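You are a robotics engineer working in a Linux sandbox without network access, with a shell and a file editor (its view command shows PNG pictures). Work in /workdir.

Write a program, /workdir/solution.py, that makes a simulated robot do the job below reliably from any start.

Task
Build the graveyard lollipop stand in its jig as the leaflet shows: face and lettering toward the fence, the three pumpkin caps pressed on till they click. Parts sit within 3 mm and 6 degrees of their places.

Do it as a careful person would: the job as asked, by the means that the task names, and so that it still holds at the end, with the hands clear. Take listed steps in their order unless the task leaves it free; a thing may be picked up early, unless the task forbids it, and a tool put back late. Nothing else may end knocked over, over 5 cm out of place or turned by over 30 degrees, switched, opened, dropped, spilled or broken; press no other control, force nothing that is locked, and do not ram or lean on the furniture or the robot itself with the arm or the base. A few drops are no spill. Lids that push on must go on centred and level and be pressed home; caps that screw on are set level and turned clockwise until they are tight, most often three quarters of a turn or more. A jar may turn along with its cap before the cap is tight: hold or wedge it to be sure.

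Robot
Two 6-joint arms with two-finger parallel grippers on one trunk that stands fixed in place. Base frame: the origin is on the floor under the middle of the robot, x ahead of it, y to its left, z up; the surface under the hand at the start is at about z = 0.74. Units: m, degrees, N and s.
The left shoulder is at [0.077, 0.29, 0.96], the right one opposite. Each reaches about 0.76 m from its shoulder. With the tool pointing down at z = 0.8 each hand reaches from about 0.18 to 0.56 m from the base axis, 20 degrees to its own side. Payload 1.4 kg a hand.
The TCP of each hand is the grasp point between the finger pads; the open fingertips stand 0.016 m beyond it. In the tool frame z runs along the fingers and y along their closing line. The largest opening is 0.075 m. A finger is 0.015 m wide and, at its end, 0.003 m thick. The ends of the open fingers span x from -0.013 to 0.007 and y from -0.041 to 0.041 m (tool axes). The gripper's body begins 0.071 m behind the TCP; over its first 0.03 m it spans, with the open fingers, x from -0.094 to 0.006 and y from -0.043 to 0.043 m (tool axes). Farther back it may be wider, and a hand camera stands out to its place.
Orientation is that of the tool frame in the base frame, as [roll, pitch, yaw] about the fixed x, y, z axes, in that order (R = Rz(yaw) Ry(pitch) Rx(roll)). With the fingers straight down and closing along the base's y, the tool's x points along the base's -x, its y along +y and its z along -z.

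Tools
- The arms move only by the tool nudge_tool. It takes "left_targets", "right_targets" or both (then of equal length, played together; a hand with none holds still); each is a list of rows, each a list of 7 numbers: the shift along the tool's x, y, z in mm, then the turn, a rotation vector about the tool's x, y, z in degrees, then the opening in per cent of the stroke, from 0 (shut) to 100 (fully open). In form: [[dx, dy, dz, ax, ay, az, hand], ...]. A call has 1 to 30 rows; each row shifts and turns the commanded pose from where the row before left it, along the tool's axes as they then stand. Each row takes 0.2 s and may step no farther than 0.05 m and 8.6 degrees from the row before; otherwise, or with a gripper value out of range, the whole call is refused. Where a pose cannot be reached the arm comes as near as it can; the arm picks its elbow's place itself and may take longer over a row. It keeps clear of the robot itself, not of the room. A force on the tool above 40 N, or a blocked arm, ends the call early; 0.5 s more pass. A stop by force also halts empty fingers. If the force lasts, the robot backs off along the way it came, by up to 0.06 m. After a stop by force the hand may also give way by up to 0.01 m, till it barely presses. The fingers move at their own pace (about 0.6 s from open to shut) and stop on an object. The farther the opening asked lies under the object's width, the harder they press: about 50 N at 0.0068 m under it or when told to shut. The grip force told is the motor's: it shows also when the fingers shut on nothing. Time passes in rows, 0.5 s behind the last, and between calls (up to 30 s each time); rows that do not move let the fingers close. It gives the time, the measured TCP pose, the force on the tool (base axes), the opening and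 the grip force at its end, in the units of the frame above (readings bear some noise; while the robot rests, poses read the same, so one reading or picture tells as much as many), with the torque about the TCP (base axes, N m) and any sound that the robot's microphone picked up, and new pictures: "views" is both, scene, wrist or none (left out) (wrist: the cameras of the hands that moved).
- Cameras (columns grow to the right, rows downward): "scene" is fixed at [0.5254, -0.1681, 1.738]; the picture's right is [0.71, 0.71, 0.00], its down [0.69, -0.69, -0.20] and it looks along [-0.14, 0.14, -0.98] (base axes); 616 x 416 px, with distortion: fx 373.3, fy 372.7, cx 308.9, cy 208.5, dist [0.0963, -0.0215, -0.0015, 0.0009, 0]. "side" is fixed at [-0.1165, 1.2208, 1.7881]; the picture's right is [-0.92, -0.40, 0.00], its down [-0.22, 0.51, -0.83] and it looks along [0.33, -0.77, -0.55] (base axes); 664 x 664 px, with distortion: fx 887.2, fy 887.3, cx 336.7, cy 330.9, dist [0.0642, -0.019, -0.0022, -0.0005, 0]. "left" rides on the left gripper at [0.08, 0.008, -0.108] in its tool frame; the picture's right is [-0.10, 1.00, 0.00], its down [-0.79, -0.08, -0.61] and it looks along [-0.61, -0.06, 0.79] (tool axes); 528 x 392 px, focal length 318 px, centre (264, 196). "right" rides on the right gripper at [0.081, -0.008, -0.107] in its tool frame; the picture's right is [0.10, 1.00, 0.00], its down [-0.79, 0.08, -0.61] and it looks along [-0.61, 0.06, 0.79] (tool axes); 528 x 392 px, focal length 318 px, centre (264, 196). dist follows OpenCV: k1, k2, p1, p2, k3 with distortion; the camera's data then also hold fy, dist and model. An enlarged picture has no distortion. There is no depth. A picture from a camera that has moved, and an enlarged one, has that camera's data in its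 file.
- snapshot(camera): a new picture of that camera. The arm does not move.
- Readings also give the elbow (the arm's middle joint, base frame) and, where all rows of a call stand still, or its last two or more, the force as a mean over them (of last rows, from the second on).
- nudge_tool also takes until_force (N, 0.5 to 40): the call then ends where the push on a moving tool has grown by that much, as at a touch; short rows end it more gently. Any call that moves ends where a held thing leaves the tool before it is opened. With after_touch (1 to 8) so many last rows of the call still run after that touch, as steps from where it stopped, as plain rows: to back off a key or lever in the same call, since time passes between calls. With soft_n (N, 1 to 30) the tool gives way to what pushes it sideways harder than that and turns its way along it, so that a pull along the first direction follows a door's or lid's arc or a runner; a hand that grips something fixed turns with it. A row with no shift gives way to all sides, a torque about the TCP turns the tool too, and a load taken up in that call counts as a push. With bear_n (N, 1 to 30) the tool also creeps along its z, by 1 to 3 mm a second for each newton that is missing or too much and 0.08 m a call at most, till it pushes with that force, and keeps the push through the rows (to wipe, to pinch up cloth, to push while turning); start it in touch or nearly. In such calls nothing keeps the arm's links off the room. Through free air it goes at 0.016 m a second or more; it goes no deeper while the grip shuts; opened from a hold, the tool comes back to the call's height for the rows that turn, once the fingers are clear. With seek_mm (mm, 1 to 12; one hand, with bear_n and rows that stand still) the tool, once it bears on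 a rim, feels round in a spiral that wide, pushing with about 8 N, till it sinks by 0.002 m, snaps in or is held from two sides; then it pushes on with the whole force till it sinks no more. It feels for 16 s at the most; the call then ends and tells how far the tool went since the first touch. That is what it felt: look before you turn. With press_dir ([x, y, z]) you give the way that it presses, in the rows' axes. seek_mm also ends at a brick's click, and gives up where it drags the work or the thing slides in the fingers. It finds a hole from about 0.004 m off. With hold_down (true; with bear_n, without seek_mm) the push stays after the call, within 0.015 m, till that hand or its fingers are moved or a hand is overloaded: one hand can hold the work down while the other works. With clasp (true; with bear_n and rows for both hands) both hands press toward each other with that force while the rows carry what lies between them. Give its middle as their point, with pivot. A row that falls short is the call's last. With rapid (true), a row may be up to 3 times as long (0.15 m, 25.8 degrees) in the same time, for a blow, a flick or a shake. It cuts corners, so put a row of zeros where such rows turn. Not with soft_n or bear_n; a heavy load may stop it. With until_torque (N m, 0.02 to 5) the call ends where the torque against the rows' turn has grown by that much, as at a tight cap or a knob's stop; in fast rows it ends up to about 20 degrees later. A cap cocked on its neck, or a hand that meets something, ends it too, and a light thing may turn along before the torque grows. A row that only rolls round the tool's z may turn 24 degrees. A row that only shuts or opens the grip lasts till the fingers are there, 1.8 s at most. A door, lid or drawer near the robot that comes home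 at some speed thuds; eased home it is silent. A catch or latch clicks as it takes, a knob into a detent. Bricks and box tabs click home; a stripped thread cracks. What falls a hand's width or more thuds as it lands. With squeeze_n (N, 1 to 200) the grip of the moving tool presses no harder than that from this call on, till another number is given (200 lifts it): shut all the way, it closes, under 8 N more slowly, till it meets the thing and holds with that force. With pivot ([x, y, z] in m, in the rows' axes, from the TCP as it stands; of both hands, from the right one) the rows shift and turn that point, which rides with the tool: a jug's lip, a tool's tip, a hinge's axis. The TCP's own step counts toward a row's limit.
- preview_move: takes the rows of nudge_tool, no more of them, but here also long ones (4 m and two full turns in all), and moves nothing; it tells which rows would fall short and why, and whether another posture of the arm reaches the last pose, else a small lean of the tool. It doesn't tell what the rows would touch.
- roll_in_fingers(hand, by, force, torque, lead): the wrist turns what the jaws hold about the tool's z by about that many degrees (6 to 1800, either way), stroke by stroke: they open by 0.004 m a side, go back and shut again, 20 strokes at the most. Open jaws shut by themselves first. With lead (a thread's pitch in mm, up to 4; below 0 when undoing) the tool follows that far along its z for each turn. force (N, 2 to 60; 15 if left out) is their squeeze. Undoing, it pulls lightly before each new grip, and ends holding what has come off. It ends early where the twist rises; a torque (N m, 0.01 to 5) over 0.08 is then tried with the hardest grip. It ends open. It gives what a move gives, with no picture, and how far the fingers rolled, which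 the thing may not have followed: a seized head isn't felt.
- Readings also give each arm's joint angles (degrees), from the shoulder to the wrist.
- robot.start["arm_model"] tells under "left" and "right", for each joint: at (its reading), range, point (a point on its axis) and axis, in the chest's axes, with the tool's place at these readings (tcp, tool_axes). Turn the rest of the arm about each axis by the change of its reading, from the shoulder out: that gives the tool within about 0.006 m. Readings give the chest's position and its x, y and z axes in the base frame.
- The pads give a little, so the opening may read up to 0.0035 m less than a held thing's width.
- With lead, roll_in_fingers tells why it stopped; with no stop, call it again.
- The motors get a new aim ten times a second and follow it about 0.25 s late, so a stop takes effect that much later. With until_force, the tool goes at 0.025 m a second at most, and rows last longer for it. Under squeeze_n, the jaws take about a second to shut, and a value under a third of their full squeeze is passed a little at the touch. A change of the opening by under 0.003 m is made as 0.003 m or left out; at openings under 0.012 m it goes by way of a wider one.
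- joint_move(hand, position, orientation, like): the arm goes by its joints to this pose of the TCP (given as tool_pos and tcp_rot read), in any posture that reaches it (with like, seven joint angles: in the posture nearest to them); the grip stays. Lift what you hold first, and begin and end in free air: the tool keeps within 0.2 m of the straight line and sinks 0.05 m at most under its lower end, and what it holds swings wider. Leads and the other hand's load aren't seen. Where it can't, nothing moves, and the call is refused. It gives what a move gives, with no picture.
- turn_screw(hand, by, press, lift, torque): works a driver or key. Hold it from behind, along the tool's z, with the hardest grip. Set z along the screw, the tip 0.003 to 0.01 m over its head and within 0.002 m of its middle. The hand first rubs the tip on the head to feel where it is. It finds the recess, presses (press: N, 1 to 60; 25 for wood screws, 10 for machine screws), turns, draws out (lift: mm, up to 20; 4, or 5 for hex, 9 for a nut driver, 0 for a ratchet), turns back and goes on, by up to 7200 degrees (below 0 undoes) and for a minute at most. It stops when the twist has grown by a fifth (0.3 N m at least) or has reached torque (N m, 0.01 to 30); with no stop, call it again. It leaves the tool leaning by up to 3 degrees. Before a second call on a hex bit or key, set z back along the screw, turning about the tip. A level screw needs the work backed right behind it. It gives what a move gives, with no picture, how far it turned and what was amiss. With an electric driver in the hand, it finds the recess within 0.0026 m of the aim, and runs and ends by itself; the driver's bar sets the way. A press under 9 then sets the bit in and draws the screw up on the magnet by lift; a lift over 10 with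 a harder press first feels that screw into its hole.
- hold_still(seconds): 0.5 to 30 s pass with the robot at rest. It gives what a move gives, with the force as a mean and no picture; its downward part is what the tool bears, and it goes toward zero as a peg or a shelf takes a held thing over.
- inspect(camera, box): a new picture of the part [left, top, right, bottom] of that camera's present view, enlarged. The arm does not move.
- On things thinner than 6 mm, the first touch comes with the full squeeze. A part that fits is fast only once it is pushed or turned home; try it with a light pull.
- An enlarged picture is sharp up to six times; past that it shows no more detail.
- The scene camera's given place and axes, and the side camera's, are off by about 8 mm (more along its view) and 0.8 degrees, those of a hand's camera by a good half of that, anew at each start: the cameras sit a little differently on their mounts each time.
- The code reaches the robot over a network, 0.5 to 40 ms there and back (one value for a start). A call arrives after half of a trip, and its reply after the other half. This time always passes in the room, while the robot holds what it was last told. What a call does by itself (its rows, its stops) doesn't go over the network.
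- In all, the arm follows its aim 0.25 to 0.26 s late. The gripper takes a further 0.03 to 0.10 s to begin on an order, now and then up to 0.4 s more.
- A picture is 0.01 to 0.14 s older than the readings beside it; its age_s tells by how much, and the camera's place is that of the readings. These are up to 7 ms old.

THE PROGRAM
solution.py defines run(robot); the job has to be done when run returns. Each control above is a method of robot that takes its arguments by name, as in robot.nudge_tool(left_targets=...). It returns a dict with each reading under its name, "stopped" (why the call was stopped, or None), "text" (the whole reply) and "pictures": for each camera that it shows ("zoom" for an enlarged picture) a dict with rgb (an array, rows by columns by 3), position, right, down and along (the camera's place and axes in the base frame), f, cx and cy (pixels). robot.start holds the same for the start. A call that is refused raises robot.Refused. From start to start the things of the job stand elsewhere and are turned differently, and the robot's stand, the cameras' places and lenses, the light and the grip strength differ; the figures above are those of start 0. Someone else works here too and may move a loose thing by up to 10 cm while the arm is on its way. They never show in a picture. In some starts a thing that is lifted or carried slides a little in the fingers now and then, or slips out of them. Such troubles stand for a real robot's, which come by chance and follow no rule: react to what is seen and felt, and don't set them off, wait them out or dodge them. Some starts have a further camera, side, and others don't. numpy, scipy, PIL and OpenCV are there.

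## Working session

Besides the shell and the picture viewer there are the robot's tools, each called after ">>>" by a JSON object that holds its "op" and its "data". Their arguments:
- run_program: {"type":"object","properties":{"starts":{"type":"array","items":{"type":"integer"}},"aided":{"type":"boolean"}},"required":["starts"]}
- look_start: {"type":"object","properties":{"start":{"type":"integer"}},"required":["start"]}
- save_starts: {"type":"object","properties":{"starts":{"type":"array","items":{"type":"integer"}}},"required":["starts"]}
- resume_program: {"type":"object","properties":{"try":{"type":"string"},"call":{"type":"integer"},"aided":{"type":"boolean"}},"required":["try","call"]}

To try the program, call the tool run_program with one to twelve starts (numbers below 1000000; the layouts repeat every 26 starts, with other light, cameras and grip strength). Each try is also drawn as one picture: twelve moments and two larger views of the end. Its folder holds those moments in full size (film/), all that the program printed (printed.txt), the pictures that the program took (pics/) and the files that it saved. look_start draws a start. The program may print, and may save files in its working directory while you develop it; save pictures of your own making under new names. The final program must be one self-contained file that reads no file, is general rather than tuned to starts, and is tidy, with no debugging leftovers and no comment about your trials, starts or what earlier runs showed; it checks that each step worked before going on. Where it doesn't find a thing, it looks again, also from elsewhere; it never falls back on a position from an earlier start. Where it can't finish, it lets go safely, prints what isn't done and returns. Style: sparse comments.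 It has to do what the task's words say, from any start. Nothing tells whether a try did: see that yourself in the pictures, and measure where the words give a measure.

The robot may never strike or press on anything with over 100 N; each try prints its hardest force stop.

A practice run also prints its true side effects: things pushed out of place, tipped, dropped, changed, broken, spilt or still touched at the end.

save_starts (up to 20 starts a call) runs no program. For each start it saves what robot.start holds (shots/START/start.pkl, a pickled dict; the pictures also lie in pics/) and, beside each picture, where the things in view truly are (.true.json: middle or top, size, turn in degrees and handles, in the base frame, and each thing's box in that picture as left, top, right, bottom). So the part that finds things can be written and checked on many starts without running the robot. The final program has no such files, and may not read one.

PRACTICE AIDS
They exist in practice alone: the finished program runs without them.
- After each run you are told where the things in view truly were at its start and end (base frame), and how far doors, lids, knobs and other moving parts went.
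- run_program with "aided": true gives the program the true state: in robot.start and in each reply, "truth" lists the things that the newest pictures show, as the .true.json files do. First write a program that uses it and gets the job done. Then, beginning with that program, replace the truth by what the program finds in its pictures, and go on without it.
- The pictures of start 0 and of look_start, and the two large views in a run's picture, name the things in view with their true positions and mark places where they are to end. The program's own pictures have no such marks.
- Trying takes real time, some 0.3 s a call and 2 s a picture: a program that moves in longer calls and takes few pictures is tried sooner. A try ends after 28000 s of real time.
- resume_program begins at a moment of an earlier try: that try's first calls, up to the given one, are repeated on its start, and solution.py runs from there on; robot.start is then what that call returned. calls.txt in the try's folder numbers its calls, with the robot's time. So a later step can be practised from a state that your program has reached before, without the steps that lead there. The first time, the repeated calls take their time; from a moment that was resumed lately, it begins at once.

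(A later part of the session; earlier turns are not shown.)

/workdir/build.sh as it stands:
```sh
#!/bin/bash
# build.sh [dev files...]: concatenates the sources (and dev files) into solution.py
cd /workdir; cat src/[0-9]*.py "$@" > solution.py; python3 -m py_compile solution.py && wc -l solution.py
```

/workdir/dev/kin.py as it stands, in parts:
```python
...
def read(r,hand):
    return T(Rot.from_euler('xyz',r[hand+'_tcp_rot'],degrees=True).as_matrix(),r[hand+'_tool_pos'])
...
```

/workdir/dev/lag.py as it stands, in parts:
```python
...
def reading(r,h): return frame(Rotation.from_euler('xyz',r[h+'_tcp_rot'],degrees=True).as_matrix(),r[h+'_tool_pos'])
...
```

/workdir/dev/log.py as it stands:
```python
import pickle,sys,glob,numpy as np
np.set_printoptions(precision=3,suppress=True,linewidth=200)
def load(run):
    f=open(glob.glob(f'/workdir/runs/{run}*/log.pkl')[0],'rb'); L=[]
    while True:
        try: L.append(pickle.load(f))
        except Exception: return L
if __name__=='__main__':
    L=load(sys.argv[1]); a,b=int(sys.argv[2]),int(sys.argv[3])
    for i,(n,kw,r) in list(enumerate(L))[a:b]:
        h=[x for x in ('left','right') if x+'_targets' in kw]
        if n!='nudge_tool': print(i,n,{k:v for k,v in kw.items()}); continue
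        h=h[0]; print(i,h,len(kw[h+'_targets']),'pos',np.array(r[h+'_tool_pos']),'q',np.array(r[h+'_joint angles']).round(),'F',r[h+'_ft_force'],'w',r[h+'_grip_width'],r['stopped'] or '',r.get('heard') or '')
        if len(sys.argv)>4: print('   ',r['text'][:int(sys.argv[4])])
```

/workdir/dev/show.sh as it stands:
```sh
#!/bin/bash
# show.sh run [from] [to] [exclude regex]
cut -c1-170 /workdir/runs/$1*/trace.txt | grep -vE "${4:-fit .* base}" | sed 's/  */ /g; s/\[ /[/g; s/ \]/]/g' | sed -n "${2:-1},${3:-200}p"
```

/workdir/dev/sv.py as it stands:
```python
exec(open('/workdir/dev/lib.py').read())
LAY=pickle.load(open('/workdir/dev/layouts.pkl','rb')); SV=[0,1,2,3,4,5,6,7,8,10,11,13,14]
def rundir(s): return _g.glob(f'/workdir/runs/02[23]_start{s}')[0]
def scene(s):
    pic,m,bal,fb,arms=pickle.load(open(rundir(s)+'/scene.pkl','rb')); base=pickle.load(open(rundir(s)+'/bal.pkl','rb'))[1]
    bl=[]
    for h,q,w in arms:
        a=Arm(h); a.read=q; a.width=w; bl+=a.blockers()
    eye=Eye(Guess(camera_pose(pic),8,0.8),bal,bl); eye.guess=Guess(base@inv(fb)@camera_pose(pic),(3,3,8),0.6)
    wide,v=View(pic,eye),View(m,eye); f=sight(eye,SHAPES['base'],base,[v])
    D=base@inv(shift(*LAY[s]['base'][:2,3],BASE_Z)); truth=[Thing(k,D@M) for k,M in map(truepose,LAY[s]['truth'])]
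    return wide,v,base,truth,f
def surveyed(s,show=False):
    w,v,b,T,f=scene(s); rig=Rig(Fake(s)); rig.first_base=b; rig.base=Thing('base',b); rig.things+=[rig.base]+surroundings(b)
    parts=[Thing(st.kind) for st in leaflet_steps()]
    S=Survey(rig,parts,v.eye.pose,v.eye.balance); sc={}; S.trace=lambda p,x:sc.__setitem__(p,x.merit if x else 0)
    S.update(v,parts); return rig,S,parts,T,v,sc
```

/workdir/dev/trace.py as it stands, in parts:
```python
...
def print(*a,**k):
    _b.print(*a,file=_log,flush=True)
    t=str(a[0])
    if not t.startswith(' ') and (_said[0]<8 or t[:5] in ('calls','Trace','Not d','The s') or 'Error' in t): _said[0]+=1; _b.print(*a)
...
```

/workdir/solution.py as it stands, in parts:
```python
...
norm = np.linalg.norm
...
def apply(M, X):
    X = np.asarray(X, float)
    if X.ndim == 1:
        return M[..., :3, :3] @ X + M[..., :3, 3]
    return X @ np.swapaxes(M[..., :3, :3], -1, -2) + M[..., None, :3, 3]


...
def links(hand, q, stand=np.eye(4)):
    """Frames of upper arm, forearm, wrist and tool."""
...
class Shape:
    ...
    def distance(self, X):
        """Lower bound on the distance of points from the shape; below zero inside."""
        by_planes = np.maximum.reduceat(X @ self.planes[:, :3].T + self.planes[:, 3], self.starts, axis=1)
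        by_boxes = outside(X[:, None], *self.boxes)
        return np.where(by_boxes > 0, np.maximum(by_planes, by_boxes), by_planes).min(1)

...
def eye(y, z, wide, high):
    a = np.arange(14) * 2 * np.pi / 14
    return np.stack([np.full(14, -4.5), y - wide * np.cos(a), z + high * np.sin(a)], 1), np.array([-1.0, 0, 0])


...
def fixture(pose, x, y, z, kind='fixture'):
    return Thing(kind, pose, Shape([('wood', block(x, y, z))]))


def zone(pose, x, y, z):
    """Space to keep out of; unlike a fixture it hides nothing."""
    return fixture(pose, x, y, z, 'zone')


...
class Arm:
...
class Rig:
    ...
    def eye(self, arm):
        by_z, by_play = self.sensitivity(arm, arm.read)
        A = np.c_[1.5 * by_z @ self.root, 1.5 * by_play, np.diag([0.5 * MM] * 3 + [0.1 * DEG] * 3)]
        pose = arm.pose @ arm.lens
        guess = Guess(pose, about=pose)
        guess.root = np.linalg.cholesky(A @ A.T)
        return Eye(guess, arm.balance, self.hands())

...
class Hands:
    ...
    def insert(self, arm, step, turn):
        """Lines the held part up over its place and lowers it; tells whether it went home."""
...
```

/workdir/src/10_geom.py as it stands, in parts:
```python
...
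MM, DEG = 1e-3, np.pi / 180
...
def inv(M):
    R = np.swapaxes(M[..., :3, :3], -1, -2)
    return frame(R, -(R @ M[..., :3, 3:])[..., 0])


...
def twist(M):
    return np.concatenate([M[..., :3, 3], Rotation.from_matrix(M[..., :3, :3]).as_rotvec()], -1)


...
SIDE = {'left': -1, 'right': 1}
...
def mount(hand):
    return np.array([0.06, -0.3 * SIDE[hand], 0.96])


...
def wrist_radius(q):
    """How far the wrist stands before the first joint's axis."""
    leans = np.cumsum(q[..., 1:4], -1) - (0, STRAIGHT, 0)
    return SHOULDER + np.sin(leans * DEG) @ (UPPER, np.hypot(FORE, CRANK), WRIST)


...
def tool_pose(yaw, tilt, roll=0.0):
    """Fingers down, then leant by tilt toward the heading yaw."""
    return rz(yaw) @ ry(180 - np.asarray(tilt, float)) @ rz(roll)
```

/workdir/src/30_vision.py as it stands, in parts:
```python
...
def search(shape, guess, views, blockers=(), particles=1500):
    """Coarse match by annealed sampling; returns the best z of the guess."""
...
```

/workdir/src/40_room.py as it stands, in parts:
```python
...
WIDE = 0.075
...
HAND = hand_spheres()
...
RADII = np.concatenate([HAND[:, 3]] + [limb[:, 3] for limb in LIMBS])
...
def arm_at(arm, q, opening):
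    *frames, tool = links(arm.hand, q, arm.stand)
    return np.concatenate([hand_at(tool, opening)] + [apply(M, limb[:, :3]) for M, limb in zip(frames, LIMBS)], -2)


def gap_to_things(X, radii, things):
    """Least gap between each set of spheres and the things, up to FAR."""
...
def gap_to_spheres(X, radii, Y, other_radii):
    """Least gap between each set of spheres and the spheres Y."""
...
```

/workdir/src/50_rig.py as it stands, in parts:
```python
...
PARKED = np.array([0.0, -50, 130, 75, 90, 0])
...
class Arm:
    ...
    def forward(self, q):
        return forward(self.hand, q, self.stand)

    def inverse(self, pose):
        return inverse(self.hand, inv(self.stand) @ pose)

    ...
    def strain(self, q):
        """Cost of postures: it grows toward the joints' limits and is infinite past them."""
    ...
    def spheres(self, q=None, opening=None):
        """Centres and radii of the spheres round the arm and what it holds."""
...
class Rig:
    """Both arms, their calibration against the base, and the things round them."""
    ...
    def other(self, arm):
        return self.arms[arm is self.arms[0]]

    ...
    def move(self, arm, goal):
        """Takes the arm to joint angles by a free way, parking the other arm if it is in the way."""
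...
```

```bash
cd /workdir && cat src/70_plan.py
```

```text
# ------------------------------------------------------------------- grips

APPROACH, LIFT, HOVER = 0.045, 0.022, 0.004
PICK_PLAY, RELEASE_PLAY = 0.014, 0.008
HANDS_APART = 0.003
ROUND = np.arange(0, 360, 15)


def flat(edges, faces):
    """Pinches across a flat part's edges (z, width, cost) and on its faces (y, z, cost)."""
    return ([((0, 0, z), rz(90), width, cost) for z, width, cost in edges]
            + [((0, side * y, z), rz(0), 9, cost) for y, z, cost in faces for side in {1, 1 - 2 * bool(y)}])


# Per kind: pinches (middle, frame whose x is the closing line, width, cost) and the turns that leave it the same.
PINCHES = {
    'pegged': (flat([(120, 58, 0.8), (121, 22, 0.6), (28, 27, 0.2)], [(24, 108, 0.6), (33, 72, 0.6), (0, 35, 0)]), (0, 180)),
    'forked': (flat([(120, 58, 0.8), (120, 18, 0.6), (73, 25, 0.6)], [(24, 108, 0.3), (33, 72, 0.3), (0, 125, 0.3), (9, 25, 0.3)]), (0, 180)),
    'ghost': (flat([(67, 36, 0.2), (71, 36, 0.3), (15, 43, 0.3)], [(0, 75, 0.1), (11, 15, 0.1)])
              + [((0, 0, 71), rx(-skew) @ rz(90 - skew), 37, 0.3 + skew / 40) for skew in (4, 8, 12)], (0,)),
    'round': (flat([(24, 44, 0), (33, 44, 0.2)], [(0, 48, 0.1), (12, 25, 0.1)]), (0,)),
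    'pointed': (flat([(25, 44, 0), (35, 44, 0.2)], [(0, 52, 0.1), (12, 25, 0.1)]), (0,)),
    'cross': (flat([(64, 16, 0.3), (49, 44, 0.1), (26, 16, 0)], [(0, 62, 0.1), (14, 49, 0.1)]), (0,)),
    'post': ([((0, 0, 12), rz(0), 15, 0), ((0, 0, 17), rz(0), 15, 0.1), ((0, 0, 33), rz(0), 8, 0.5), ((0, 0, -8), rz(0), 9.6, 0.7)], ROUND),
    'rail': ([((0, y, 4.5), rz(0), 20, abs(y) / 80) for y in (-75, -50, -25, 0, 25, 50, 75)], (0, 180)),
    'cap': ([((0, 0, 9), rz(0), 24, 0), ((0, 0, 12), rz(0), 24, 0.2)], ROUND),
}
for colour in STICK_HOLES:
    PINCHES[colour] = ([((0, 0, 90), ry(lean), 26, 0.3 + lean / 100) for lean in (0, 25, 50)]
                       + [((0, 0, z), rz(0), 4, 0.9 - z / 100) for z in (15, 30, 45, 57)], ROUND)

# Round parts may also be pinched askew: stretch of the axis, width, and whether the part then swings into line.
STRETCHES = {'post': [(5, 18, 15, True), (28, 37, 8, True)], 'cap': [(8, 11, 24, True)],
             **{colour: [(6, 66, 4, True), (89.5, 89.5, 26, False)] for colour in STICK_HOLES}}


class Grip:
    """A hand's hold on a part: the tool's pose in the part's frame, and how much wider the fingers come."""

    def __init__(self, arm, pose, width, play=PICK_PLAY, settled=None):
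        self.arm, self.pose, self.width, self.play = arm, pose, width, play
        self.settled = pose if settled is None else settled


@functools.lru_cache(None)
def pinches_for(kind):
    """Tool poses in the part's frame (by pinch and turn), widths and costs."""
    pinches, turns = PINCHES[kind]
    flip, about, depth = grid((0, 180) if len(turns) < 3 else (0,), np.arange(0, 360, 10), (2.0, 7.0, 11.0, 13.0))
    poses = np.concatenate([frame(None, np.array(middle) * MM) @ axes @ rx(about) @ rz(flip - 90) @ shift(z=-depth * MM)
                            for middle, axes, _, _ in pinches])
    widths = np.repeat([pinch[2] * MM for pinch in pinches], len(depth))
    costs = np.concatenate([pinch[3] + 0.008 * (depth - 2) ** 2 + 0.6 * (depth > 12) for pinch in pinches])
    part = [Thing(kind, np.eye(4))]
    good = gap_to_things(hand_at(poses, widths), HAND[:, 3], part) > -0.8 * MM
    for back in (0, 0.012, 0.025, APPROACH):
        good &= gap_to_things(hand_at(poses @ shift(z=-back), widths + RELEASE_PLAY), HAND[:, 3], part) > 2.5 * MM
    return rz(turns) @ poses[good, None], widths[good], costs[good]


def crowding(gap, least):
    return np.where(gap > least, 2.0 * np.exp(-np.abs(gap - least) / (4 * MM)), np.inf)


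def reach_costs(arm, tools, widths, things, rise, play, least=2.5 * MM):
    """Cost of each tool pose, with the way in along the fingers and the way up."""
    size = tools.shape[:-2]
    tools, widths = tools.reshape(-1, 4, 4), np.broadcast_to(widths, size).ravel()
    alive = np.arange(len(tools))
    strain, gap = np.zeros(len(tools)), np.full(len(tools), FAR)
    stations = [(0, 0, play), (0, APPROACH, play), (0, 0.015, play), (0, 0.03, play)]
    stations += [(h, 0, 0) for h in np.linspace(rise, 0, int(rise / 0.02) + 1, endpoint=False)]
    postures = []
    for up, back, _ in stations:
        q = np.full((len(tools), 6), np.nan)
        q[alive] = arm.inverse(shift(z=up) @ tools[alive] @ shift(z=-back))
        strain[alive] = np.maximum(strain[alive], arm.strain(q[alive]))
        alive = alive[np.isfinite(strain[alive])]
        postures.append(q)
    for q, (_, _, extra) in zip(postures, stations):
        X = arm_at(arm, q[alive], np.minimum(widths[alive] + extra, WIDE))
        gap[alive] = np.minimum(gap[alive], gap_to_room(X, RADII, things))
        alive = alive[gap[alive] > least]
    return (strain + crowding(gap, least)).reshape(size)


def pick_costs(arm, kind, pose, things, lift=LIFT, among=slice(None)):
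    """Cost, by pinch and turn, of taking a part that lies at the pose."""
    poses, widths, costs = (values[among] for values in pinches_for(kind))
    return reach_costs(arm, pose @ poses, widths[:, None], things, lift, PICK_PLAY) + costs[:, None]


def held_costs(arm, poses, things, rise):
    """Cost of putting the held part at each of the poses."""
    return reach_costs(arm, poses @ inv(arm.grip), arm.span, things, rise, RELEASE_PLAY, -1.5 * MM)


def easiest_grip(rig, part, things):
    """The cost and grip of the easiest way to take a part, whatever is to come after."""
    poses, widths, _ = pinches_for(part.kind)
    costs = np.array([pick_costs(arm, part.kind, part.pose, things) for arm in rig.arms])
    hand, k, turn = np.unravel_index(costs.argmin(), costs.shape)
    return costs.min(), Grip(rig.arms[hand], poses[k, turn], widths[k])


def stretched_grip(rig, part):
    """The best of all pinches, however skew or tight, on a round part that is hard to get at; or None."""
    things, least, best = rig.loose(part), 14.0, None
    for arm, (first, last, width, swings) in itertools.product(rig.arms, STRETCHES.get(part.kind, ())):
        toward = part.pose[:3, 3] - mount(arm.hand)
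        bearing = np.arctan2(toward[1], toward[0]) / DEG
        # Yaw, tilt and roll; then, in mm, the spot on the axis, where it lies between the pads, and the play.
        low = np.array([bearing - 60, 0, -130, first, -2, -3, 4, 6])
        high = np.array([bearing + 60, 80, 130, last, 3.5, 3, 13.5, 30])
        x = RNG.uniform(low, high, (20000, 8))
        for spread in (0.08, 0.06, 0.04, 0.03, 0.02, 0.015, 0.01, 0.01, 0.005, 0):
            tools = tool_pose(*x[:, :3].T)
            tools[:, :3, 3] = apply(part.pose, x[:, 3:4] * MM * UP)
            tools = tools @ shift(*-x[:, 4:7].T * MM)
            skew = np.abs(90 - angle(tools[:, :3, 1], part.pose[:3, 2]))
            q = arm.inverse(np.array([tools, tools @ shift(z=-0.012), tools @ shift(z=-0.035), shift(z=LIFT) @ tools]))
            cost = arm.strain(q).max(0) + swings * (skew / 25) ** 2 + np.exp((x[:, 6] - 13) / 2) + np.exp(x[:, 4] - 4)
            keep = np.flatnonzero(cost < 7)[:1500]
            if not len(keep):
                break
            X = arm_at(arm, q[:, keep], (width + x[keep, 7]) * MM)
            room = np.min([gap_to_room(each, RADII, things) for each in X], 0)
            own = np.min([gap_to_things(each, RADII, [part]) for each in X[:3]], 0)
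            cost = cost[keep] + 2 * np.exp(1.3 - room / (1.5 * MM)) + 2 * np.exp(1.7 - own / (1.2 * MM))
            order = keep[np.argsort(cost)[:25]]
            k = order[0]
            if cost.min() < least:
                R = frame((inv(tools[k]) @ part.pose)[:3, :3])
                R = swing(R[:3, 2], R[:3, 2] * (1, 1 - swings, 1)) @ R
                held = shift(x[k, 4] * MM, 0, x[k, 6] * MM) @ R @ shift(z=-x[k, 3] * MM)
                least, best = cost.min(), Grip(arm, inv(part.pose) @ tools[k], width * MM, x[k, 7] * MM, inv(held))
            x = np.repeat(x[order], 20, 0)
            x = np.clip(x + RNG.normal(0, spread, x.shape) * (high - low), low, high)
    return best


def hands_gap(old, new):
    """Gap between the hands as one takes over from the other."""
    back = shift(z=-np.array([0, 0.012, 0.025, APPROACH]))
    r = HAND[:, 3]
    return min(gap_to_spheres(hand_at(new.pose @ back, min(new.width + new.play, WIDE)), r, hand_at(old.pose, old.width), r).min(),
               gap_to_spheres(hand_at(old.pose @ back, old.width + RELEASE_PLAY), r, hand_at(new.pose, new.width), r).min())


class Planner:
    """Chooses how a part gets from where it is to a step's place: by one hand, or passed between them."""

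    PASSING = 2.0

    def __init__(self, rig, part, step):
        self.rig, self.part = rig, part
        self.rise = step.rise + 2 * HOVER
        self.turns = rz(PINCHES[part.kind][1])
        self.target = step.goal(rig.base.pose)
        self.poses, self.widths, self.costs = pinches_for(part.kind)
        self.things = rig.loose(part)
        self.placing = {arm: (reach_costs(arm, self.target @ self.poses, self.widths[:, None], self.things, self.rise, RELEASE_PLAY)
                              .min(1) + 2 * self.costs + self.softness(self.poses[:, 0])) for arm in rig.arms}
        self.easy = {arm: self.easy_poses(arm) for arm in rig.arms}

    def softness(self, poses):
        """Cost of a leaning hand, which gives way, where the part has to be pressed on."""
        return (self.part.kind == 'cap') * (angle(poses[..., :3, 2], -UP) / 28) ** 2

    def direct(self, arm):
        """Cost of placing the part as it is held, and the part's best turn for it."""
        costs = held_costs(arm, self.target @ self.turns, self.things, self.rise)
        return costs.min() + self.softness(inv(arm.grip)), self.turns[costs.argmin()]

    def easy_poses(self, arm, count=6000):
        """Easy tool poses between the arms."""
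        tools = tool_pose(SIDE[arm.hand] * RNG.uniform(-20, 130, count), RNG.uniform(-10, 110, count), RNG.uniform(-180, 180, count))
        tools[:, :3, 3] = RNG.uniform((0.28, -0.12, 0.88), (0.5, 0.12, 1.02), (count, 3))
        return tools[arm.strain(arm.inverse(tools)) < 0.3]

    def meeting(self, old, new):
        """Cost of passing the part from one grip to another, and the giver's tool pose for it."""
        gap = hands_gap(old, new)
        if gap < HANDS_APART:
            return np.inf, None
        giver, taker = old.arm, new.arm
        gives = self.easy[giver]
        takes = gives @ inv(old.pose) @ new.pose
        cost = taker.strain(taker.inverse(takes)) + 3 * (gives[:, 2, 3] - 0.88)
        for k in np.argsort(cost)[:8]:
            if cost[k] > 1.5:
                break
            back = shift(z=-np.array([0, APPROACH]))
            qg, qt = giver.inverse(gives[k] @ back), taker.inverse(takes[k] @ back)
            strain = giver.strain(qg).max() + taker.strain(qt).max()
            if strain < 1.5:
                G, T = arm_at(giver, qg, old.width), arm_at(taker, qt, WIDE)
                skin = apply(gives[k] @ inv(old.pose), SKINS[self.part.kind])[None]
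                limbs = slice(len(HAND), None)
                room = min(gap_to_room(np.vstack([G, T]), RADII, self.things).min(),
                           gap_to_room(skin, np.zeros(skin.shape[1]), self.things)[0],
                           gap_to_spheres(G[:, limbs], RADII[limbs], T[0], RADII).min(),
                           gap_to_spheres(T[:, limbs], RADII[limbs], G[0], RADII).min())
                if room > 0.02:
                    return self.PASSING + strain + 1.5 * np.exp(-(gap - HANDS_APART) / (6 * MM)), gives[k]
        return np.inf, None

    def passes(self, old, costs, bound, most=3, patience=150):
        """The best ways to pass the part into a grip of the other hand: (cost, grip, giver's pose)."""
        facing = self.poses[..., :3, 2] @ old.pose[:3, 2]
        spacing = norm(self.poses[..., :3, 3] - old.pose[:3, 3], axis=-1)
        guess = costs[:, None] + 0.7 * (facing + 0.4) ** 2 + np.exp(-spacing / 0.03) + RNG.uniform(0, 0.5, facing.shape)
        found = []
        for flat_index in np.argsort(guess, axis=None)[:patience]:
            k, turn = np.unravel_index(flat_index, guess.shape)
            if not costs[k] + self.PASSING < bound:
                continue
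            new = Grip(self.rig.other(old.arm), self.poses[k, turn], self.widths[k])
            cost, pose = self.meeting(old, new)
            if np.isfinite(cost):
                found.append((cost + costs[k], new, pose))
                if len(found) == most:
                    break
        return sorted(found, key=lambda way: way[0])

    def onward(self, grip, bound=np.inf, twice=True):
        """The cheapest pass on the way from a grip to the place, or None."""
        ways = self.passes(grip, self.placing[self.rig.other(grip.arm)], bound)
        bound = min([bound] + [way[0] for way in ways])
        rest = self.placing[grip.arm].min() + self.PASSING
        if twice and rest + self.PASSING < bound:
            for cost, middle, pose in self.passes(grip, self.costs, bound - rest, 6, 300):
                then = self.passes(middle, self.placing[grip.arm], bound - cost, 2, 80)
                if then:
                    ways.append((cost + then[0][0], middle, pose))
        return min(ways, key=lambda way: way[0], default=None)

    def pick(self, lift=LIFT, spurned=(), passing=True):
        """The cost and the first grip of the best way; the grip is None if there is no way."""
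        least, best, starts = np.inf, None, []
        for arm in self.rig.arms:
            costs = pick_costs(arm, self.part.kind, self.part.pose, self.things, lift)
            for failed in spurned:
                costs += 1.5 * (failed.arm is arm) * (angle(self.poses[..., :3, 2], failed.pose[:3, 2]) < 15)
            for k in np.flatnonzero(np.isfinite(costs.min(1))):
                cost, grip = costs[k].min(), Grip(arm, self.poses[k, costs[k].argmin()], self.widths[k])
                starts.append((cost, grip))
                if cost + self.placing[arm][k] < least:
                    least, best = cost + self.placing[arm][k], grip
        starts.sort(key=lambda start: start[0])
        for twice in (False, True) if passing else ():
            tried = []
            for cost, grip in starts:
                if len(tried) > (3 if twice else 10) or cost + self.PASSING > least:
                    break
                if not any(old.arm is grip.arm and norm(twist(inv(old.pose) @ grip.pose) * (20, 20, 20, 1, 1, 1)) < 0.45
                           for old in tried):
                    tried.append(grip)
                    way = self.onward(grip, least - cost, twice)
                    if way and cost + way[0] < least:
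                        least, best = cost + way[0], grip
        return least, best

    def free_spots(self, count=4):
        """Roomy spots on the bench before the base."""
        x, y = grid(np.arange(-0.29, -0.14, 0.015), np.arange(-0.2, 0.33, 0.015))
        X = apply(self.rig.base.pose, np.c_[x, y, 0 * x]) * (1, 1, 0) + TABLE_Z * UP
        X = X[X[:, 0] > 0.24]
        size = self.part.shape.radius
        cost = 2 * norm(X[:, :2] - (0.33, 0), axis=1)
        for margin in (0.0, 0.025, 0.05):
            cost += 2 * (1 - gap_to_things(X[:, None], np.array([size + margin]), self.things) / FAR)
        spots = []
        for k in np.argsort(cost):
            if cost[k] < cost.min() + 2.5 and all(norm(X[k] - spot) > 0.05 for spot in spots):
                spots.append(X[k])
        return spots[:count]

    def resting_place(self, arm):
        """Where to let go of the held part so that it can be taken up well from there; or None."""
        kind, options = self.part.kind, []
        rests = [turn for turn in LOOKS[kind][2] if turn is not UPRIGHT or kind not in RACK_PLACES]
        for spot, turn in itertools.product(self.free_spots(), rests):
            rest = rested(kind, turn)
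            rest = shift(*-apply(rest, self.part.shape.middle)[:2]) @ rest
            yaws = np.arange(0, 360, 20) if turn is not UPRIGHT or len(self.turns) < 3 else np.zeros(1)
            for drop in (0.0,) if turn is UPRIGHT else (0.0, 0.012, 0.03):
                poses = (frame(None, spot + drop * UP) @ rz(yaws) @ rest)[:, None] @ self.turns
                costs = held_costs(arm, poses, self.things, LIFT) + 80 * drop + 2 * (turn is not rests[0])
                options += [(row.min(), each[row.argmin()], drop) for row, each in zip(costs, poses) if np.isfinite(row.min())]
        least, best = np.inf, None
        for cost, pose, drop in sorted(options, key=lambda option: option[0])[:30]:
            then = 6.0
            for hand, placing in self.placing.items():
                among = np.argsort(placing)[:np.isfinite(placing).sum()]
                among = among[::len(among) // 70 + 1]
                then = min(then, (pick_costs(hand, kind, shift(z=-drop) @ pose, self.things, among=among).min(1) + placing[among])
                           .min(initial=np.inf))
            if cost + then < least:
                least, best = cost + then, pose
        return best
```

```bash
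cd /workdir && cat > dev/body.py <<'E'


def run(robot):
    import pickle,re,time
    rig=Rig(robot); rng=np.random.default_rng(int(abs(robot.start['left_tool_pos'][0])*1e4))
    out=[]; t0=time.time()
    for arm in rig.arms[::-1]:
        rig.move(rig.other(arm),np.array([-40.,-30,90,60,90,0]))
        rig.move(arm,np.array([0.,15,90,60,90,0]))
        m=mount(arm.hand); n=0
        def probe(path):
            P=forward(arm.hand,path); steps=twist(inv(np.concatenate([arm.reading[None],P[:-1]]))@P)/np.repeat([MM,DEG],3)
            t=robot.preview_move(**{arm.hand+'_targets':np.c_[steps,np.full(len(steps),100)].tolist()})['text']
            k=re.search(r'\(row (\d+):',t)
            return (int(k.group(1))-1 if k else None),t
        while n<170:
            T=tool_pose(rng.uniform(-130,130),rng.uniform(-30,100),rng.uniform(-120,120))
            T[:3,3]=rng.uniform((0.12,-0.2,0.75),(0.3,0.3,1.05)); T[1,3]=m[1]+SIDE[arm.hand]*T[1,3]
            q=inverse(arm.hand,T)
            if not np.isfinite(arm.strain(q)): continue
            X,r=arm.spheres(q[None]); own=arm_at(arm,q,WIDE)
            g=min(gap_to_things(X,r,rig.things)[0],gap_to_spheres(own[None,:len(HAND)],HAND[:,3],np.vstack([m+(0,0,z) for z in (-0.08,-0.04,0)]+[own[len(HAND):len(HAND)+3]]),np.full(6,0.045))[0])
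            if g>0.012: continue
            n+=1
            path=np.linspace(arm.read,q,31)[1:]
            k,t=probe(path); out.append((arm.hand,path,k,t))
            if k is not None and k>1 and 'body' in t:
                fine=np.vstack([np.linspace(arm.read,path[k-2],15)[1:],np.linspace(path[k-2],path[k],17)[1:]])
                k,t=probe(fine); out.append((arm.hand,fine,k,t))
        pickle.dump(out,open('body.pkl','wb'))
    print(len(out),time.time()-t0); print(out[0][3],out[1][3])
E
./build.sh dev/body.py
```

```text
2504 solution.py
```

>>> {"op": "run_program", "data": {"starts": [0]}}

```text
start 0: the program crashed; ended at 18 s after 300 calls; force stops 0; side effects: none; picture: runs/026_start0/film.png
truly, at the start (base frame, m): pegged tree half middle [0.513, -0.289, 0.816], turned -101.0 degrees; forked tree half middle [0.579, -0.302, 0.817], turned -101.0 degrees; round gravestone middle [0.368, -0.301, 0.782], turned -101.0 degrees; cross gravestone middle [0.436, -0.315, 0.788], turned -101.0 degrees; pointed gravestone middle [0.383, -0.223, 0.786], turned -101.0 degrees; plywood ghost middle [0.452, -0.236, 0.796], turned -101.0 degrees; fence post middle [0.65, 0.058, 0.768], turned 169.0 degrees; fence post middle [0.199, 0.049, 0.768], turned -145.0 degrees; fence post middle [0.6, 0.112, 0.768], turned 70.0 degrees; fence rail middle [0.33, -0.042, 0.756], turned -118.0 degrees; yellow ball lollipop middle [0.2, 0.219, 0.748], turned -161.0 degrees; purple ball lollipop middle [0.625, -0.036, 0.748], turned 20.0 degrees; red ball lollipop middle [0.361, 0.11, 0.748], turned -96.0 degrees; pumpkin cap middle [0.404, 0.293, 0.771], turned -95.0 degrees; pumpkin cap middle [0.468, 0.288, 0.771], turned -95.0 degrees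; pumpkin cap middle [0.533, 0.282, 0.771], turned -95.0 degrees
truly, at the end (base frame, m): pegged tree half middle [0.513, -0.289, 0.816], turned -101.0 degrees; forked tree half middle [0.579, -0.302, 0.817], turned -101.0 degrees; round gravestone middle [0.368, -0.301, 0.782], turned -101.0 degrees; cross gravestone middle [0.436, -0.315, 0.788], turned -101.0 degrees; pointed gravestone middle [0.383, -0.223, 0.786], turned -101.0 degrees; plywood ghost middle [0.452, -0.236, 0.796], turned -101.0 degrees; fence post middle [0.65, 0.058, 0.768], turned 169.0 degrees; fence post middle [0.199, 0.049, 0.768], turned -145.0 degrees; fence post middle [0.6, 0.112, 0.768], turned 70.0 degrees; fence rail middle [0.33, -0.042, 0.756], turned -118.0 degrees; yellow ball lollipop middle [0.2, 0.219, 0.748], turned -161.0 degrees; purple ball lollipop middle [0.625, -0.036, 0.748], turned 20.0 degrees; red ball lollipop middle [0.361, 0.11, 0.748], turned -96.0 degrees; pumpkin cap middle [0.404, 0.293, 0.771], turned -95.0 degrees; pumpkin cap middle [0.468, 0.288, 0.771], turned -95.0 degrees; pumpkin cap middle [0.533, 0.282, 0.771], turned -95.0 degrees
Traceback (most recent call last):
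  File "solution.py", line 2481, in run
    rig.move(rig.other(arm),np.array([-40.,-30,90,60,90,0]))
    ~~~~~~~~^^^^^^^^^^^^^^^^^^^^^^^^^^^^^^^^^^^^^^^^^^^^^^^^
  File "solution.py", line 1108, in move
    self.travel(arm, way)
    ~~~~~~~~~~~^^^^^^^^^^
  File "solution.py", line 1123, in travel
    raise Trouble('the arm fell short')
<run_path>.Trouble: the arm fell short
```

```bash
cd /workdir && tail -3 runs/026_start0/calls.txt; head -5 runs/026_start0/calls.txt; cat > /tmp/b.py <<'E'
import sys,pickle,re,collections; sys.path.insert(0,'.')
from solution import *
np.set_printoptions(precision=3,suppress=True,linewidth=200)
D=pickle.load(open('runs/026_start0/body.pkl','rb'))
print(len(D),collections.Counter(re.sub(r'[\d.]+','#',t.split('(row')[1].split(';')[0]) if k is not None else t[:40] for h,p,k,t in D))
print(D[0][3]);print(D[1][3])
E
python3 /tmp/b.py
```

```text
298 12.4 s preview_move
299 12.4 s preview_move
300 18.2 s nudge_tool
1 6.4 s nudge_tool
2 11.1 s nudge_tool
3 11.1 s preview_move
4 11.1 s preview_move
5 11.1 s preview_move
297 Counter({'every row is in reach': 154, " #: the arm would meet the robot's body": 143})
every row is in reach
right hand would fall short: row 23, 24, 25, 26, 27, 28, 29, 30 (row 23: the arm would meet the robot's body; short by 0.004 m and 2.0 degrees; no clear posture reaches the last pose from here)
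```

```bash
cd /workdir && cat > /tmp/b.py <<'E'
import sys,pickle,re,collections; sys.path.insert(0,'.')
from solution import *
np.set_printoptions(precision=0,suppress=True,linewidth=200)
D=pickle.load(open('runs/026_start0/body.pkl','rb'))
arm=Arm('right'); m=mount('right')
plat=fixture(np.eye(4), (-130, 160), (-445, 445), (790, 854)); mast=zone(np.eye(4), (-130, 10), (-50, 50), (850, 1800))
def feats(q):
    X=arm_at(arm,q,WIDE); H=X[:len(HAND)]; r=HAND[:,3]; up=links('right',q)[0]
    gp=plat.shape.distance(H)-r
    L=apply(inv(up),H); z=np.clip(L[:,2],0,0.264); gu=norm(L-np.c_[0*z,0*z,z],axis=1)-r
    z=np.clip(H[:,2],0.85,0.96); gb=norm(H-np.c_[m[0]+0*z,m[1]+0*z,z],axis=1)-r
    return gp,gu,gb,L,H
B=[];F=[]
for i,(h,p,k,t) in enumerate(D):
    if k is None: F.append(p[-1])
    elif i and D[i-1][2] is not None and np.allclose(D[i-1][1][D[i-1][2]],p[-1]): B.append(p[max(k-1,0)])
print(len(B),len(F))
rows=[]
for q in B:
    gp,gu,gb,L,H=feats(q)
    rows.append([gp.min()*1e3,gu.min()*1e3,gb.min()*1e3,*(HAND[gp.argmin(),:3]*1e3),*(HAND[gu.argmin(),:3]*1e3),*(L[gu.argmin()]*1e3),*q])
rows=np.array(rows); print(rows[np.argsort(rows[:,0])])
rows=np.array([[g.min()*1e3 for g in feats(q)[:3]] for q in F]); print(np.sort(rows[:,0])[:20],np.sort(rows[:,1])[:20],np.sort(rows[:,2])[:20])
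E
python3 /tmp/b.py
```

```text
16 154
[[ -13.  191.  173.  -44.    0. -196.   87.    9. -119.  183.  -99.  232.   60.   66.  111.   70.  149.  -63.]
 [  -4.  149.  152.  -24.   -6.  -19.   -8.  -14.  -56.  146.   20.  -68.  -57.    2.  140.   40.   89.   72.]
 [  -2.  189.  200.  -85.   34.  -78.   87.   -9. -119.  180.  -99.   35.   80.   24.  142.  -31.  147.  -51.]
 [  -2.  138.  139.  -85.  -34.  -78.  -44.   14.  -56.  145.  -44.  -11.   68.   20.  130.   61.  121.  -73.]
 [  -1.   87.   92.  -85.   34.  -78.  -80.  -14.  -56.   81.   58.  -10.  -45.   27.  139.   66.   48.  105.]
 [   0.  196.  252.  -80.  -14.  -56.  -80.   14.  -56.  209.  -13.  134.   72.   42.   89.   86.  114.  -92.]
 [   1.  238.  289.  -80.   14.  -56.  -44.    0. -196.  271.   -3.  248.   62.   38.   98.   55.   84.  -79.]
 [   1.  110.  132.  -80.  -14.  -56.  -80.   14.  -56.  121.  -24.   31.   65.   25.  122.   81.  120.  -90.]
 [   2.  161.  130.  -80.   14.  -56.  -44.   14.  -56.  174.  -17.    7.   30.   45.  122.   63.  101.  -86.]
 [   3.  192.  180.  -80.   14.  -56.  -26.   14.  -56.  204.  -25.   12.   46.   35.  119.   57.   97.  -83.]
 [   3.  173.  137.  -80.  -14.  -56.  -26.  -14.  -56.  175.   66.   30.  -47.   49.  121.   63.   53.   70.]
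 [   4.  191.  217.  -15.    3.    2.  -44.    0. -196.  224.    1.   85.   76.   -3.  136.   30.   92.  -97.]
 [   5.  196.  230.  -40.    8.  -29.  -44.    0. -196.  229.   -4.   84.   61.    3.  137.   17.   83.  -77.]
 [   7.  127.  114.   -6.    2.   14.   -8.   14.  -56.  140.  -17.   42.   41.   34.  117.   78.   89.  -72.]
 [  16.   50.   67.    4.    2.   14.  -44.   14.  -56.   41.    0.  -48.   51.  -34.  149.   62.   88.  -95.]
 [  44.   45.   62.   -6.    2.   14.  -21.   -4.   -4.   44.   14.  -17.  -64.  -10.  132.   85.   90.   79.]]
[-25. -21. -17. -17. -17. -17. -15. -15. -14. -14. -13. -13. -12. -12. -11. -11. -11. -10. -10.  -9.] [24. 25. 29. 29. 30. 31. 31. 32. 32. 33. 34. 34. 35. 35. 37. 37. 37. 37. 38. 39.] [38. 39. 41. 44. 45. 49. 51. 53. 53. 54. 54. 54. 55. 57. 57. 58. 59. 59. 59. 59.]
```

```bash
cd /workdir && cat > /tmp/c.py <<'E'
exec(open('/tmp/b.py').read().split('B=[];F=[]')[0])
def row(q):
    gp,gu,gb,L,H=feats(np.array(q,float))
    return [gp.min()*1e3,gu.min()*1e3,gb.min()*1e3,*(HAND[gp.argmin(),:3]*1e3),*(HAND[gu.argmin(),:3]*1e3),*(L[gu.argmin()]*1e3),*q]
print(np.array([row(q) for q in ([-10,-5,135,66,78,-2],[3,-7,150,33,86,21],[4,-35,135,61,90,-5],[10,-45,151,60,71,-46],PARKED)]))
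C=[];F=[];fine=False
for h,p,k,t in D:
    if fine: fine=False; continue
    if k is None: F.append(row(p[-1]))
    else: C.append(row(p[k])); fine=k>1
C=np.array(C);F=np.array(F)
a=C[C[:,0]>10]; print(a[np.argsort(a[:,1])])
print(np.sort(C[C[:,0]<=10][:,0])); print(np.sort(F[:,0])[:20],np.sort(F[:,1])[:20],np.sort(F[:,2])[:20])
E
python3 /tmp/c.py
```

```text
[[  20.   33.   77.    2.   -2.   14.   87.   -9. -119.   50.   -3.   65.  -10.   -5.  135.   66.   78.   -2.]
 [  34.   50.   61.   -4.  -10.  -41.   87.   -9. -119.   43.   42.  -30.    3.   -7.  150.   33.   86.   21.]
 [  94.   39.   66.    4.    2.   14.   87.    9. -119.   56.   -2.   53.    4.  -35.  135.   61.   90.   -5.]
 [  26.   44.   56.    4.    2.   14.   -3.   34.  -78.   44.   23.  -31.   10.  -45.  151.   60.   71.  -46.]
 [ 125.   40.   91.    4.   -2.   14.   87.   -9. -119.   56.   -9.   98.    0.  -50.  130.   75.   90.    0.]]
[[  52.   25.   39.    4.   -2.   14.   87.    9. -119.   21.  -34.  -11.  -69.  -29.  145.   69.   42.  -56.]
 [  44.   29.   54.    4.    2.   14.   87.    9. -119.   26.  -38.   46.   34.  -19.  146.   55.  131.   -8.]
 [  18.   29.   41.    4.   -2.   14.   87.    9. -119.   12.  -45.   35.  -38.  -35.  148.   63.   76.  -30.]
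 [  37.   30.   73.   -6.   -2.   14.   87.    9. -119.   45.  -15.   66.  -95.   -3.  134.   75.   51.  -30.]
 [  46.   31.   74.   -6.   -2.   14.   87.   -9. -119.   47.   10.   66.  -84.  -14.  135.   67.   55.   -5.]
 [ 114.   32.   44.    4.    2.   14.   87.    9. -119.   41.  -28.   34.    5.  -56.  142.   55.  103.  -12.]
 [  29.   32.   51.    0.    6.  -19.   87.    9. -119.   44.  -22.   12.   36.   -8.  144.   47.  116.   -5.]
 [ 111.   33.   65.    4.    2.   14.   87.   -9. -119.   50.   -6.   63.   37.  -19.  133.   73.  143.   27.]
 [  30.   34.   60.    4.    2.   14.   87.   -9. -119.   49.   14.   37.   21.  -15.  139.   56.   81.    7.]
 [  69.   35.   53.   -6.    2.   14.  -62.   14.  -56.   46.   -0.  -15.   23.  -41.  143.   75.  104.  -78.]
 [  47.   37.   65.    4.   -2.   14.   87.   -9. -119.   48.   24.   51.  -16.  -24.  138.   60.   81.   11.]
 [  80.   37.   55.   87.    9. -119.   87.   -9. -119.   38.  -31.  -24.   49.  -34.  150.   32.  135.    6.]
 [  59.   38.   57.    4.    2.   14.   87.    9. -119.   55.    3.   21.  -28.  -26.  139.   53.  113.    6.]
 [  14.   39.   59.    4.    2.   14.   87.   -9. -119.   56.   -2.   17.   47.  -14.  140.   49.   84.    1.]
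 [  63.   39.   59.   -6.    2.   14.  -80.  -14.  -56.   51.   -2.  -12.  -12.  -13.  140.   76.   71.   85.]
 [  56.   40.   59.   -2.    8.  -29.   87.    9. -119.   56.   -7.    3.   27.   -7.  141.   46.  119.    4.]
 [  56.   40.   59.    4.    2.   14.   -8.   14.  -56.   53.   -6.   -8.  -52.  -34.  139.   78.   71.  -99.]
 [  43.   40.   58.   -6.    2.   14.  -21.   -4.   -4.   38.   15.  -16.  -65.  -10.  133.   86.   90.   80.]
 [  70.   41.   58.    4.    2.   14.    0.   -6.  -19.   40.  -23.   -7.   50.  -31.  134.   84.  112.   77.]
 [  13.   44.   59.   -6.   -2.   14.  -26.  -14.  -56.   40.   13.  -39.   -9.  -22.  148.   64.   87.   78.]
 [  98.   44.   63.   -6.    2.   14.    3.    3.    2.   40.  -17.  -19.   51.  -33.  131.   83.   92.  -50.]
 [  12.   45.   60.    4.    2.   14.  -62.   14.  -56.   31.   16.  -47.   53.  -35.  150.   62.   88.  -97.]
 [  26.   45.   63.    4.   -2.   14.   -8.  -14.  -56.   36.   18.  -43.   25.  -40.  148.   62.   90.   71.]
 [  19.   46.   59.   -6.    2.   14.  -62.   14.  -56.   37.   -6.  -47.   34.  -24.  149.   62.  103.  -90.]
 [  17.   52.   45.   -8.  -14.  -56.   87.    9. -119.   30.   32.  -53.  -74.   -4.  155.   27.   19.  -20.]
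 [  12.   61.   38.    4.   -2.   12.   87.   -9. -119.   40.  -31.  -59.  -11.    6.  155.   19.  114.   -2.]]
[-25. -25. -21. -17. -17. -17. -15. -15. -14. -13. -12. -12. -12. -11. -11. -10. -10.  -9.  -8.  -8.  -7.  -7.  -7.  -7.  -6.  -6.  -6.  -6.  -6.  -5.  -5.  -5.  -5.  -5.  -5.  -5.  -5.  -5.  -5.
  -5.  -5.  -4.  -4.  -4.  -4.  -4.  -4.  -4.  -3.  -3.  -3.  -3.  -3.  -3.  -3.  -3.  -3.  -3.  -3.  -2.  -2.  -2.  -2.  -2.  -2.  -2.  -2.  -1.  -1.  -1.  -1.  -1.  -0.  -0.  -0.  -0.   0.   0.
   0.   1.   1.   1.   1.   1.   1.   2.   2.   2.   2.   2.   2.   2.   3.   3.   3.   4.   5.   5.   6.   8.  10.]
[-17. -14. -13. -11.  -9.  -5.  -0.   2.   3.   3.   4.   4.   5.   6.   7.   8.   8.   8.   8.   9.] [24. 34. 35. 37. 39. 43. 44. 44. 45. 48. 49. 49. 50. 54. 58. 68. 76. 88. 88. 98.] [ 53.  54.  63.  64.  66.  66.  68.  72.  72.  87.  88.  91.  94.  97. 101. 104. 104. 104. 105. 106.]
```

```bash
cd /workdir && dev/show.sh 025 1 50 "fit .*|lower|push " | cut -c1-150 | head -32; cat > /tmp/d.py <<'E'
exec(open('/tmp/b.py').read().split('B=[];F=[]')[0])
for q in (PARKED,[0,-50,122,75,90,0],[0,-55,122,75,90,0],[0,-60,122,75,90,0],[0,-60,126,68,90,0],[0,-55,126,70,90,0],[0,-65,124,70,90,0]):
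    q=np.array(q,float); gp,gu,gb,L,H=feats(q); X=arm_at(arm,q,WIDE)
    print(q,gp.min()*1e3//1,gu.min()*1e3//1,gb.min()*1e3//1,forward('right',q)[:3,3]*1000,(X[:,0]+RADII).max()*1e3//1,(X[:,0]-RADII).min()*1e3//1,wrist_radius(q)*1000//1)
E
python3 /tmp/d.py
```

```text
 find rail (np.float64(1.09), array([-171., -7., -12.]), 1)
 find yellow (np.float64(1.02), array([-316., 292., -15.]), 83)
 find purple (np.float64(1.13), array([138., -36., -15.]), 83)
 find red (np.float64(1.04), array([-179., 148., -15.]), 83)
 find post (np.float64(0.67), array([149., 93., -3.]), 0)
 find post (np.float64(0.64), array([99., 148., -3.]), 0)
 find post (np.float64(0.58), array([-303., 84., -3.]), 0)
 find cap (np.float64(0.74), array([32., 318., 1.]), 0)
 find cap (np.float64(0.71), array([-98., 330., 1.]), 0)
 find cap (np.float64(0.64), array([-33., 324., 1.]), 0)
 [92] survey lost: []
 checkpoint w call 92
 [98] survey lost: []
 [98] examine purple [138. -36. -15.] tilt 83
 [108] pick right purple w26 play 30 tilt 47 at [-2. -2. 88.]
 shut [2. 0. 1.2] [1.7 0.6 0.7 -0.1 0.1 0.] F [-1.6 -0.1 -0.1] w 27.7 
 [121] present right
 [130] set_down right
 down 0 [-2.2 0. 0.1 0.3 0.5 -0.2] F [-1.1 -1.9 7.] w 27.7 
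 [136] let_go right w 27.7 F [-1.1 -1.9 7.]
purple: no free way for the arm
 [142] recover 
purple: the arm fell short
 [145] recover 
 [153] survey lost: []
 STEP 0 pegged
 checkpoint 0 call 153
 [159] survey lost: []
 [159] examine pegged [12. -254. 26.] tilt 0
 result 166.0 [-8.2 -166. -7.5 -0.3 -0.1 -10.8] F [0.6 -0.5 0.3] w 75.0 
 [169] pick right pegged w9 play 14 tilt 20 at [0. 26. 103.]
 shut [-0.8 0. 1.2] [-0.4 0.2 1.1 0.1 0. 0.3] F [0.7 0.1 0.8] w 8.6 
[  0. -50. 130.  75.  90.   0.] 124.0 39.0 90.0 [ 170. -300.  995.] 239.0 -168.0 79.0
[  0. -50. 122.  75.  90.   0.] 169.0 62.0 113.0 [ 186. -300. 1037.] 236.0 -168.0 72.0
[  0. -55. 122.  75.  90.   0.] 177.0 62.0 111.0 [ 179. -300. 1046.] 221.0 -182.0 51.0
[  0. -60. 122.  75.  90.   0.] 185.0 62.0 109.0 [ 171. -300. 1054.] 205.0 -200.0 29.0
[  0. -60. 126.  68.  90.   0.] 183.0 60.0 91.0 [ 193. -300. 1048.] 222.0 -195.0 44.0
[  0. -55. 126.  70.  90.   0.] 168.0 57.0 94.0 [ 193. -300. 1033.] 233.0 -182.0 62.0
[  0. -65. 124.  70.  90.   0.] 197.0 63.0 97.0 [ 179. -300. 1064.] 199.0 -214.0 17.0
```

```bash
cd /workdir && python3 dev/log.py 025 130 148 | cut -c1-200; cat dev/t9.py | head -70; cat dev/sub.py
```

```text
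130 inspect {'camera': 'left', 'box': [119, 24, 332, 183]}
131 right 30 pos [ 0.261 -0.271  0.779] q [-11.  10.   0. 150.  21.  52. -76.] F [-0.9, -0.2, 0.2] w 0.0276  
132 right 8 pos [ 0.263 -0.272  0.778] q [-11.  11.   0. 149.  22.  53. -76.] F [0.5, -0.5, 0.1] w 0.0277  
133 right 14 pos [ 0.259 -0.271  0.759] q [-11.  16.   0. 150.  16.  53. -75.] F [0.7, -0.2, 0.2] w 0.0276  
134 right 12 pos [ 0.26  -0.271  0.761] q [-11.  15.   0. 150.  16.  53. -76.] F [0.0, -0.4, 0.1] w 0.0277  
135 right 12 pos [ 0.262 -0.272  0.76 ] q [-11.  16.   0. 150.  16.  53. -75.] F [1.0, 0.5, 0.1] w 0.0277  
136 right 10 pos [ 0.26  -0.272  0.757] q [-11.  17.   0. 150.  16.  53. -75.] F [-1.1, -1.9, 7.0] w 0.0277  
137 right 9 pos [ 0.259 -0.272  0.758] q [-11.  16.   0. 150.  16.  53. -75.] F [0.0, 0.5, 0.2] w 0.0277  
138 right 3 pos [ 0.258 -0.271  0.759] q [-11.  16.   0. 150.  16.  53. -75.] F [-0.3, 0.1, 0.7] w 0.0357  
139 right 8 pos [ 0.258 -0.271  0.759] q [-11.  16.   0. 150.  16.  53. -76.] F [-0.3, 0.8, -0.6] w 0.0357  
140 right 16 pos [ 0.255 -0.298  0.793] q [-19.  10.   0. 145.  33.  53. -85.] F [-0.9, 0.0, -0.7] w 0.0357  
141 left 30 pos [0.176 0.293 0.997] q [  0. -50.   0. 130.  74.  89.   3.] F [-0.2, -0.6, 0.8] w 0.075  
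142 left 4 pos [0.175 0.293 0.997] q [  0. -50.   0. 130.  74.  89.   4.] F [-0.2, 0.5, 0.6] w 0.075  
143 hold_still {'seconds': 0.5}
144 right 30 pos [ 0.169 -0.258  0.895] q [ 10. -45.   0. 151.  60.  71. -46.] F [0.1, -0.1, 0.0] w 0.0357  
145 right 1 pos [ 0.169 -0.258  0.895] q [ 10. -45.   0. 151.  60.  72. -46.] F [0.9, 0.0, 0.1] w 0.0357  
146 hold_still {'seconds': 0.5}
147 right 22 pos [ 0.168 -0.306  0.996] q [  0. -50.   0. 130.  76.  91.  -3.] F [-0.7, -0.4, -0.8] w 0.0357  
exec(open('/workdir/dev/sv.py').read())
def world(s):
    b=pickle.load(open(rundir(s)+'/bal.pkl','rb'))[1]; D=b@inv(shift(*LAY[s]['base'][:2,3],BASE_Z))
    rig=Rig(Fake(s)); rig.first_base=b; rig.base=Thing('base',b); rig.things+=[rig.base]+surroundings(b)
    rig.things+=[Thing(k,p) for k,p in pickle.load(open(f'/workdir/dev/holders_{s}.pkl','rb'))]
    parts=[Thing(k,D@M) for k,M in map(truepose,LAY[s]['truth'])]; rig.things+=parts
    for a in rig.arms: a.read=PARKED.copy()
    return rig,parts
def relay(rig,p,st,out):
    c,g=easiest_grip(rig,p,rig.loose(p)); tag=f'{c:.1f}'
    if c>2.5: g=stretched_grip(rig,p) or (g if np.isfinite(c) else None); tag+='s'
    if not g: out.append(f'**no grip {p.kind}**'); return
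    a=g.arm; a.held,a.grip,a.span=p,inv(g.settled),g.width
    pose=Planner(rig,p,st).resting_place(a); a.held=None
    if pose is None: out.append(f'**no rest {p.kind}**'); return
    low=apply(pose,np.vstack(p.shape.corners))[:,2].min()-TABLE_Z
    p.pose=shift(z=-low)@pose; out.append(f'[relay {p.kind[:3]} {a.hand[0]}{tag} up{pose[2,2]:.0f} d{low*1000:.0f}]')
if __name__=='__main__':
  for s in map(int,sys.argv[1:]):
    t0=time.time(); rig,parts=world(s); steps=leaflet_steps(); out=[]
    for p in sorted(parts,key=lambda p:p.pose[0,3]):
        if p.kind in ('post',*STICK_HOLES) and apply(inv(rig.base.pose)@p.pose,p.shape.middle)[0]>0:
            last=max(k for k,st in enumerate(steps) if st.kind==p.kind)
            built=[Thing(st.kind,rig.base.pose@st.at) for st in steps[:last]]
            if easiest_grip(rig,p,rig.loose(p)+built)[0]>2.8: relay(rig,p,steps[last],out)
    for st in steps:
        spare=[p for p in parts if p.kind==st.kind and p not in [x.part for x in steps]]
        plans=[(Planner(rig,p,st).pick(),p) for p in spare]
        (c,g),p=min(plans,key=lambda x:x[0][0])
        if c>6.5 and p.kind not in RACK_PLACES:
            out.append(f'({c:.1f})'); relay(rig,p,st,out); c,g=Planner(rig,p,st).pick()
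        out.append(f'{st.kind[:3]} {g.arm.hand[0]}{c:.1f}' if g else f'**{st.kind}**')
        st.part=p; p.pose=st.goal(rig.base.pose)
    print(s,' '.join(out),round(time.time()-t0),flush=True)
def sub(path,a,b):
    path='/workdir/src/'+path if '/' not in path else path
    s=open(path).read(); assert a in s,(path,a); open(path,'w').write(s.replace(a,b))
def between(path,a,b,new):
    path='/workdir/src/'+path if '/' not in path else path
    s=open(path).read(); i=s.index(a); j=s.index(b,i) if b else len(s); open(path,'w').write(s[:i]+new+s[j:])
```

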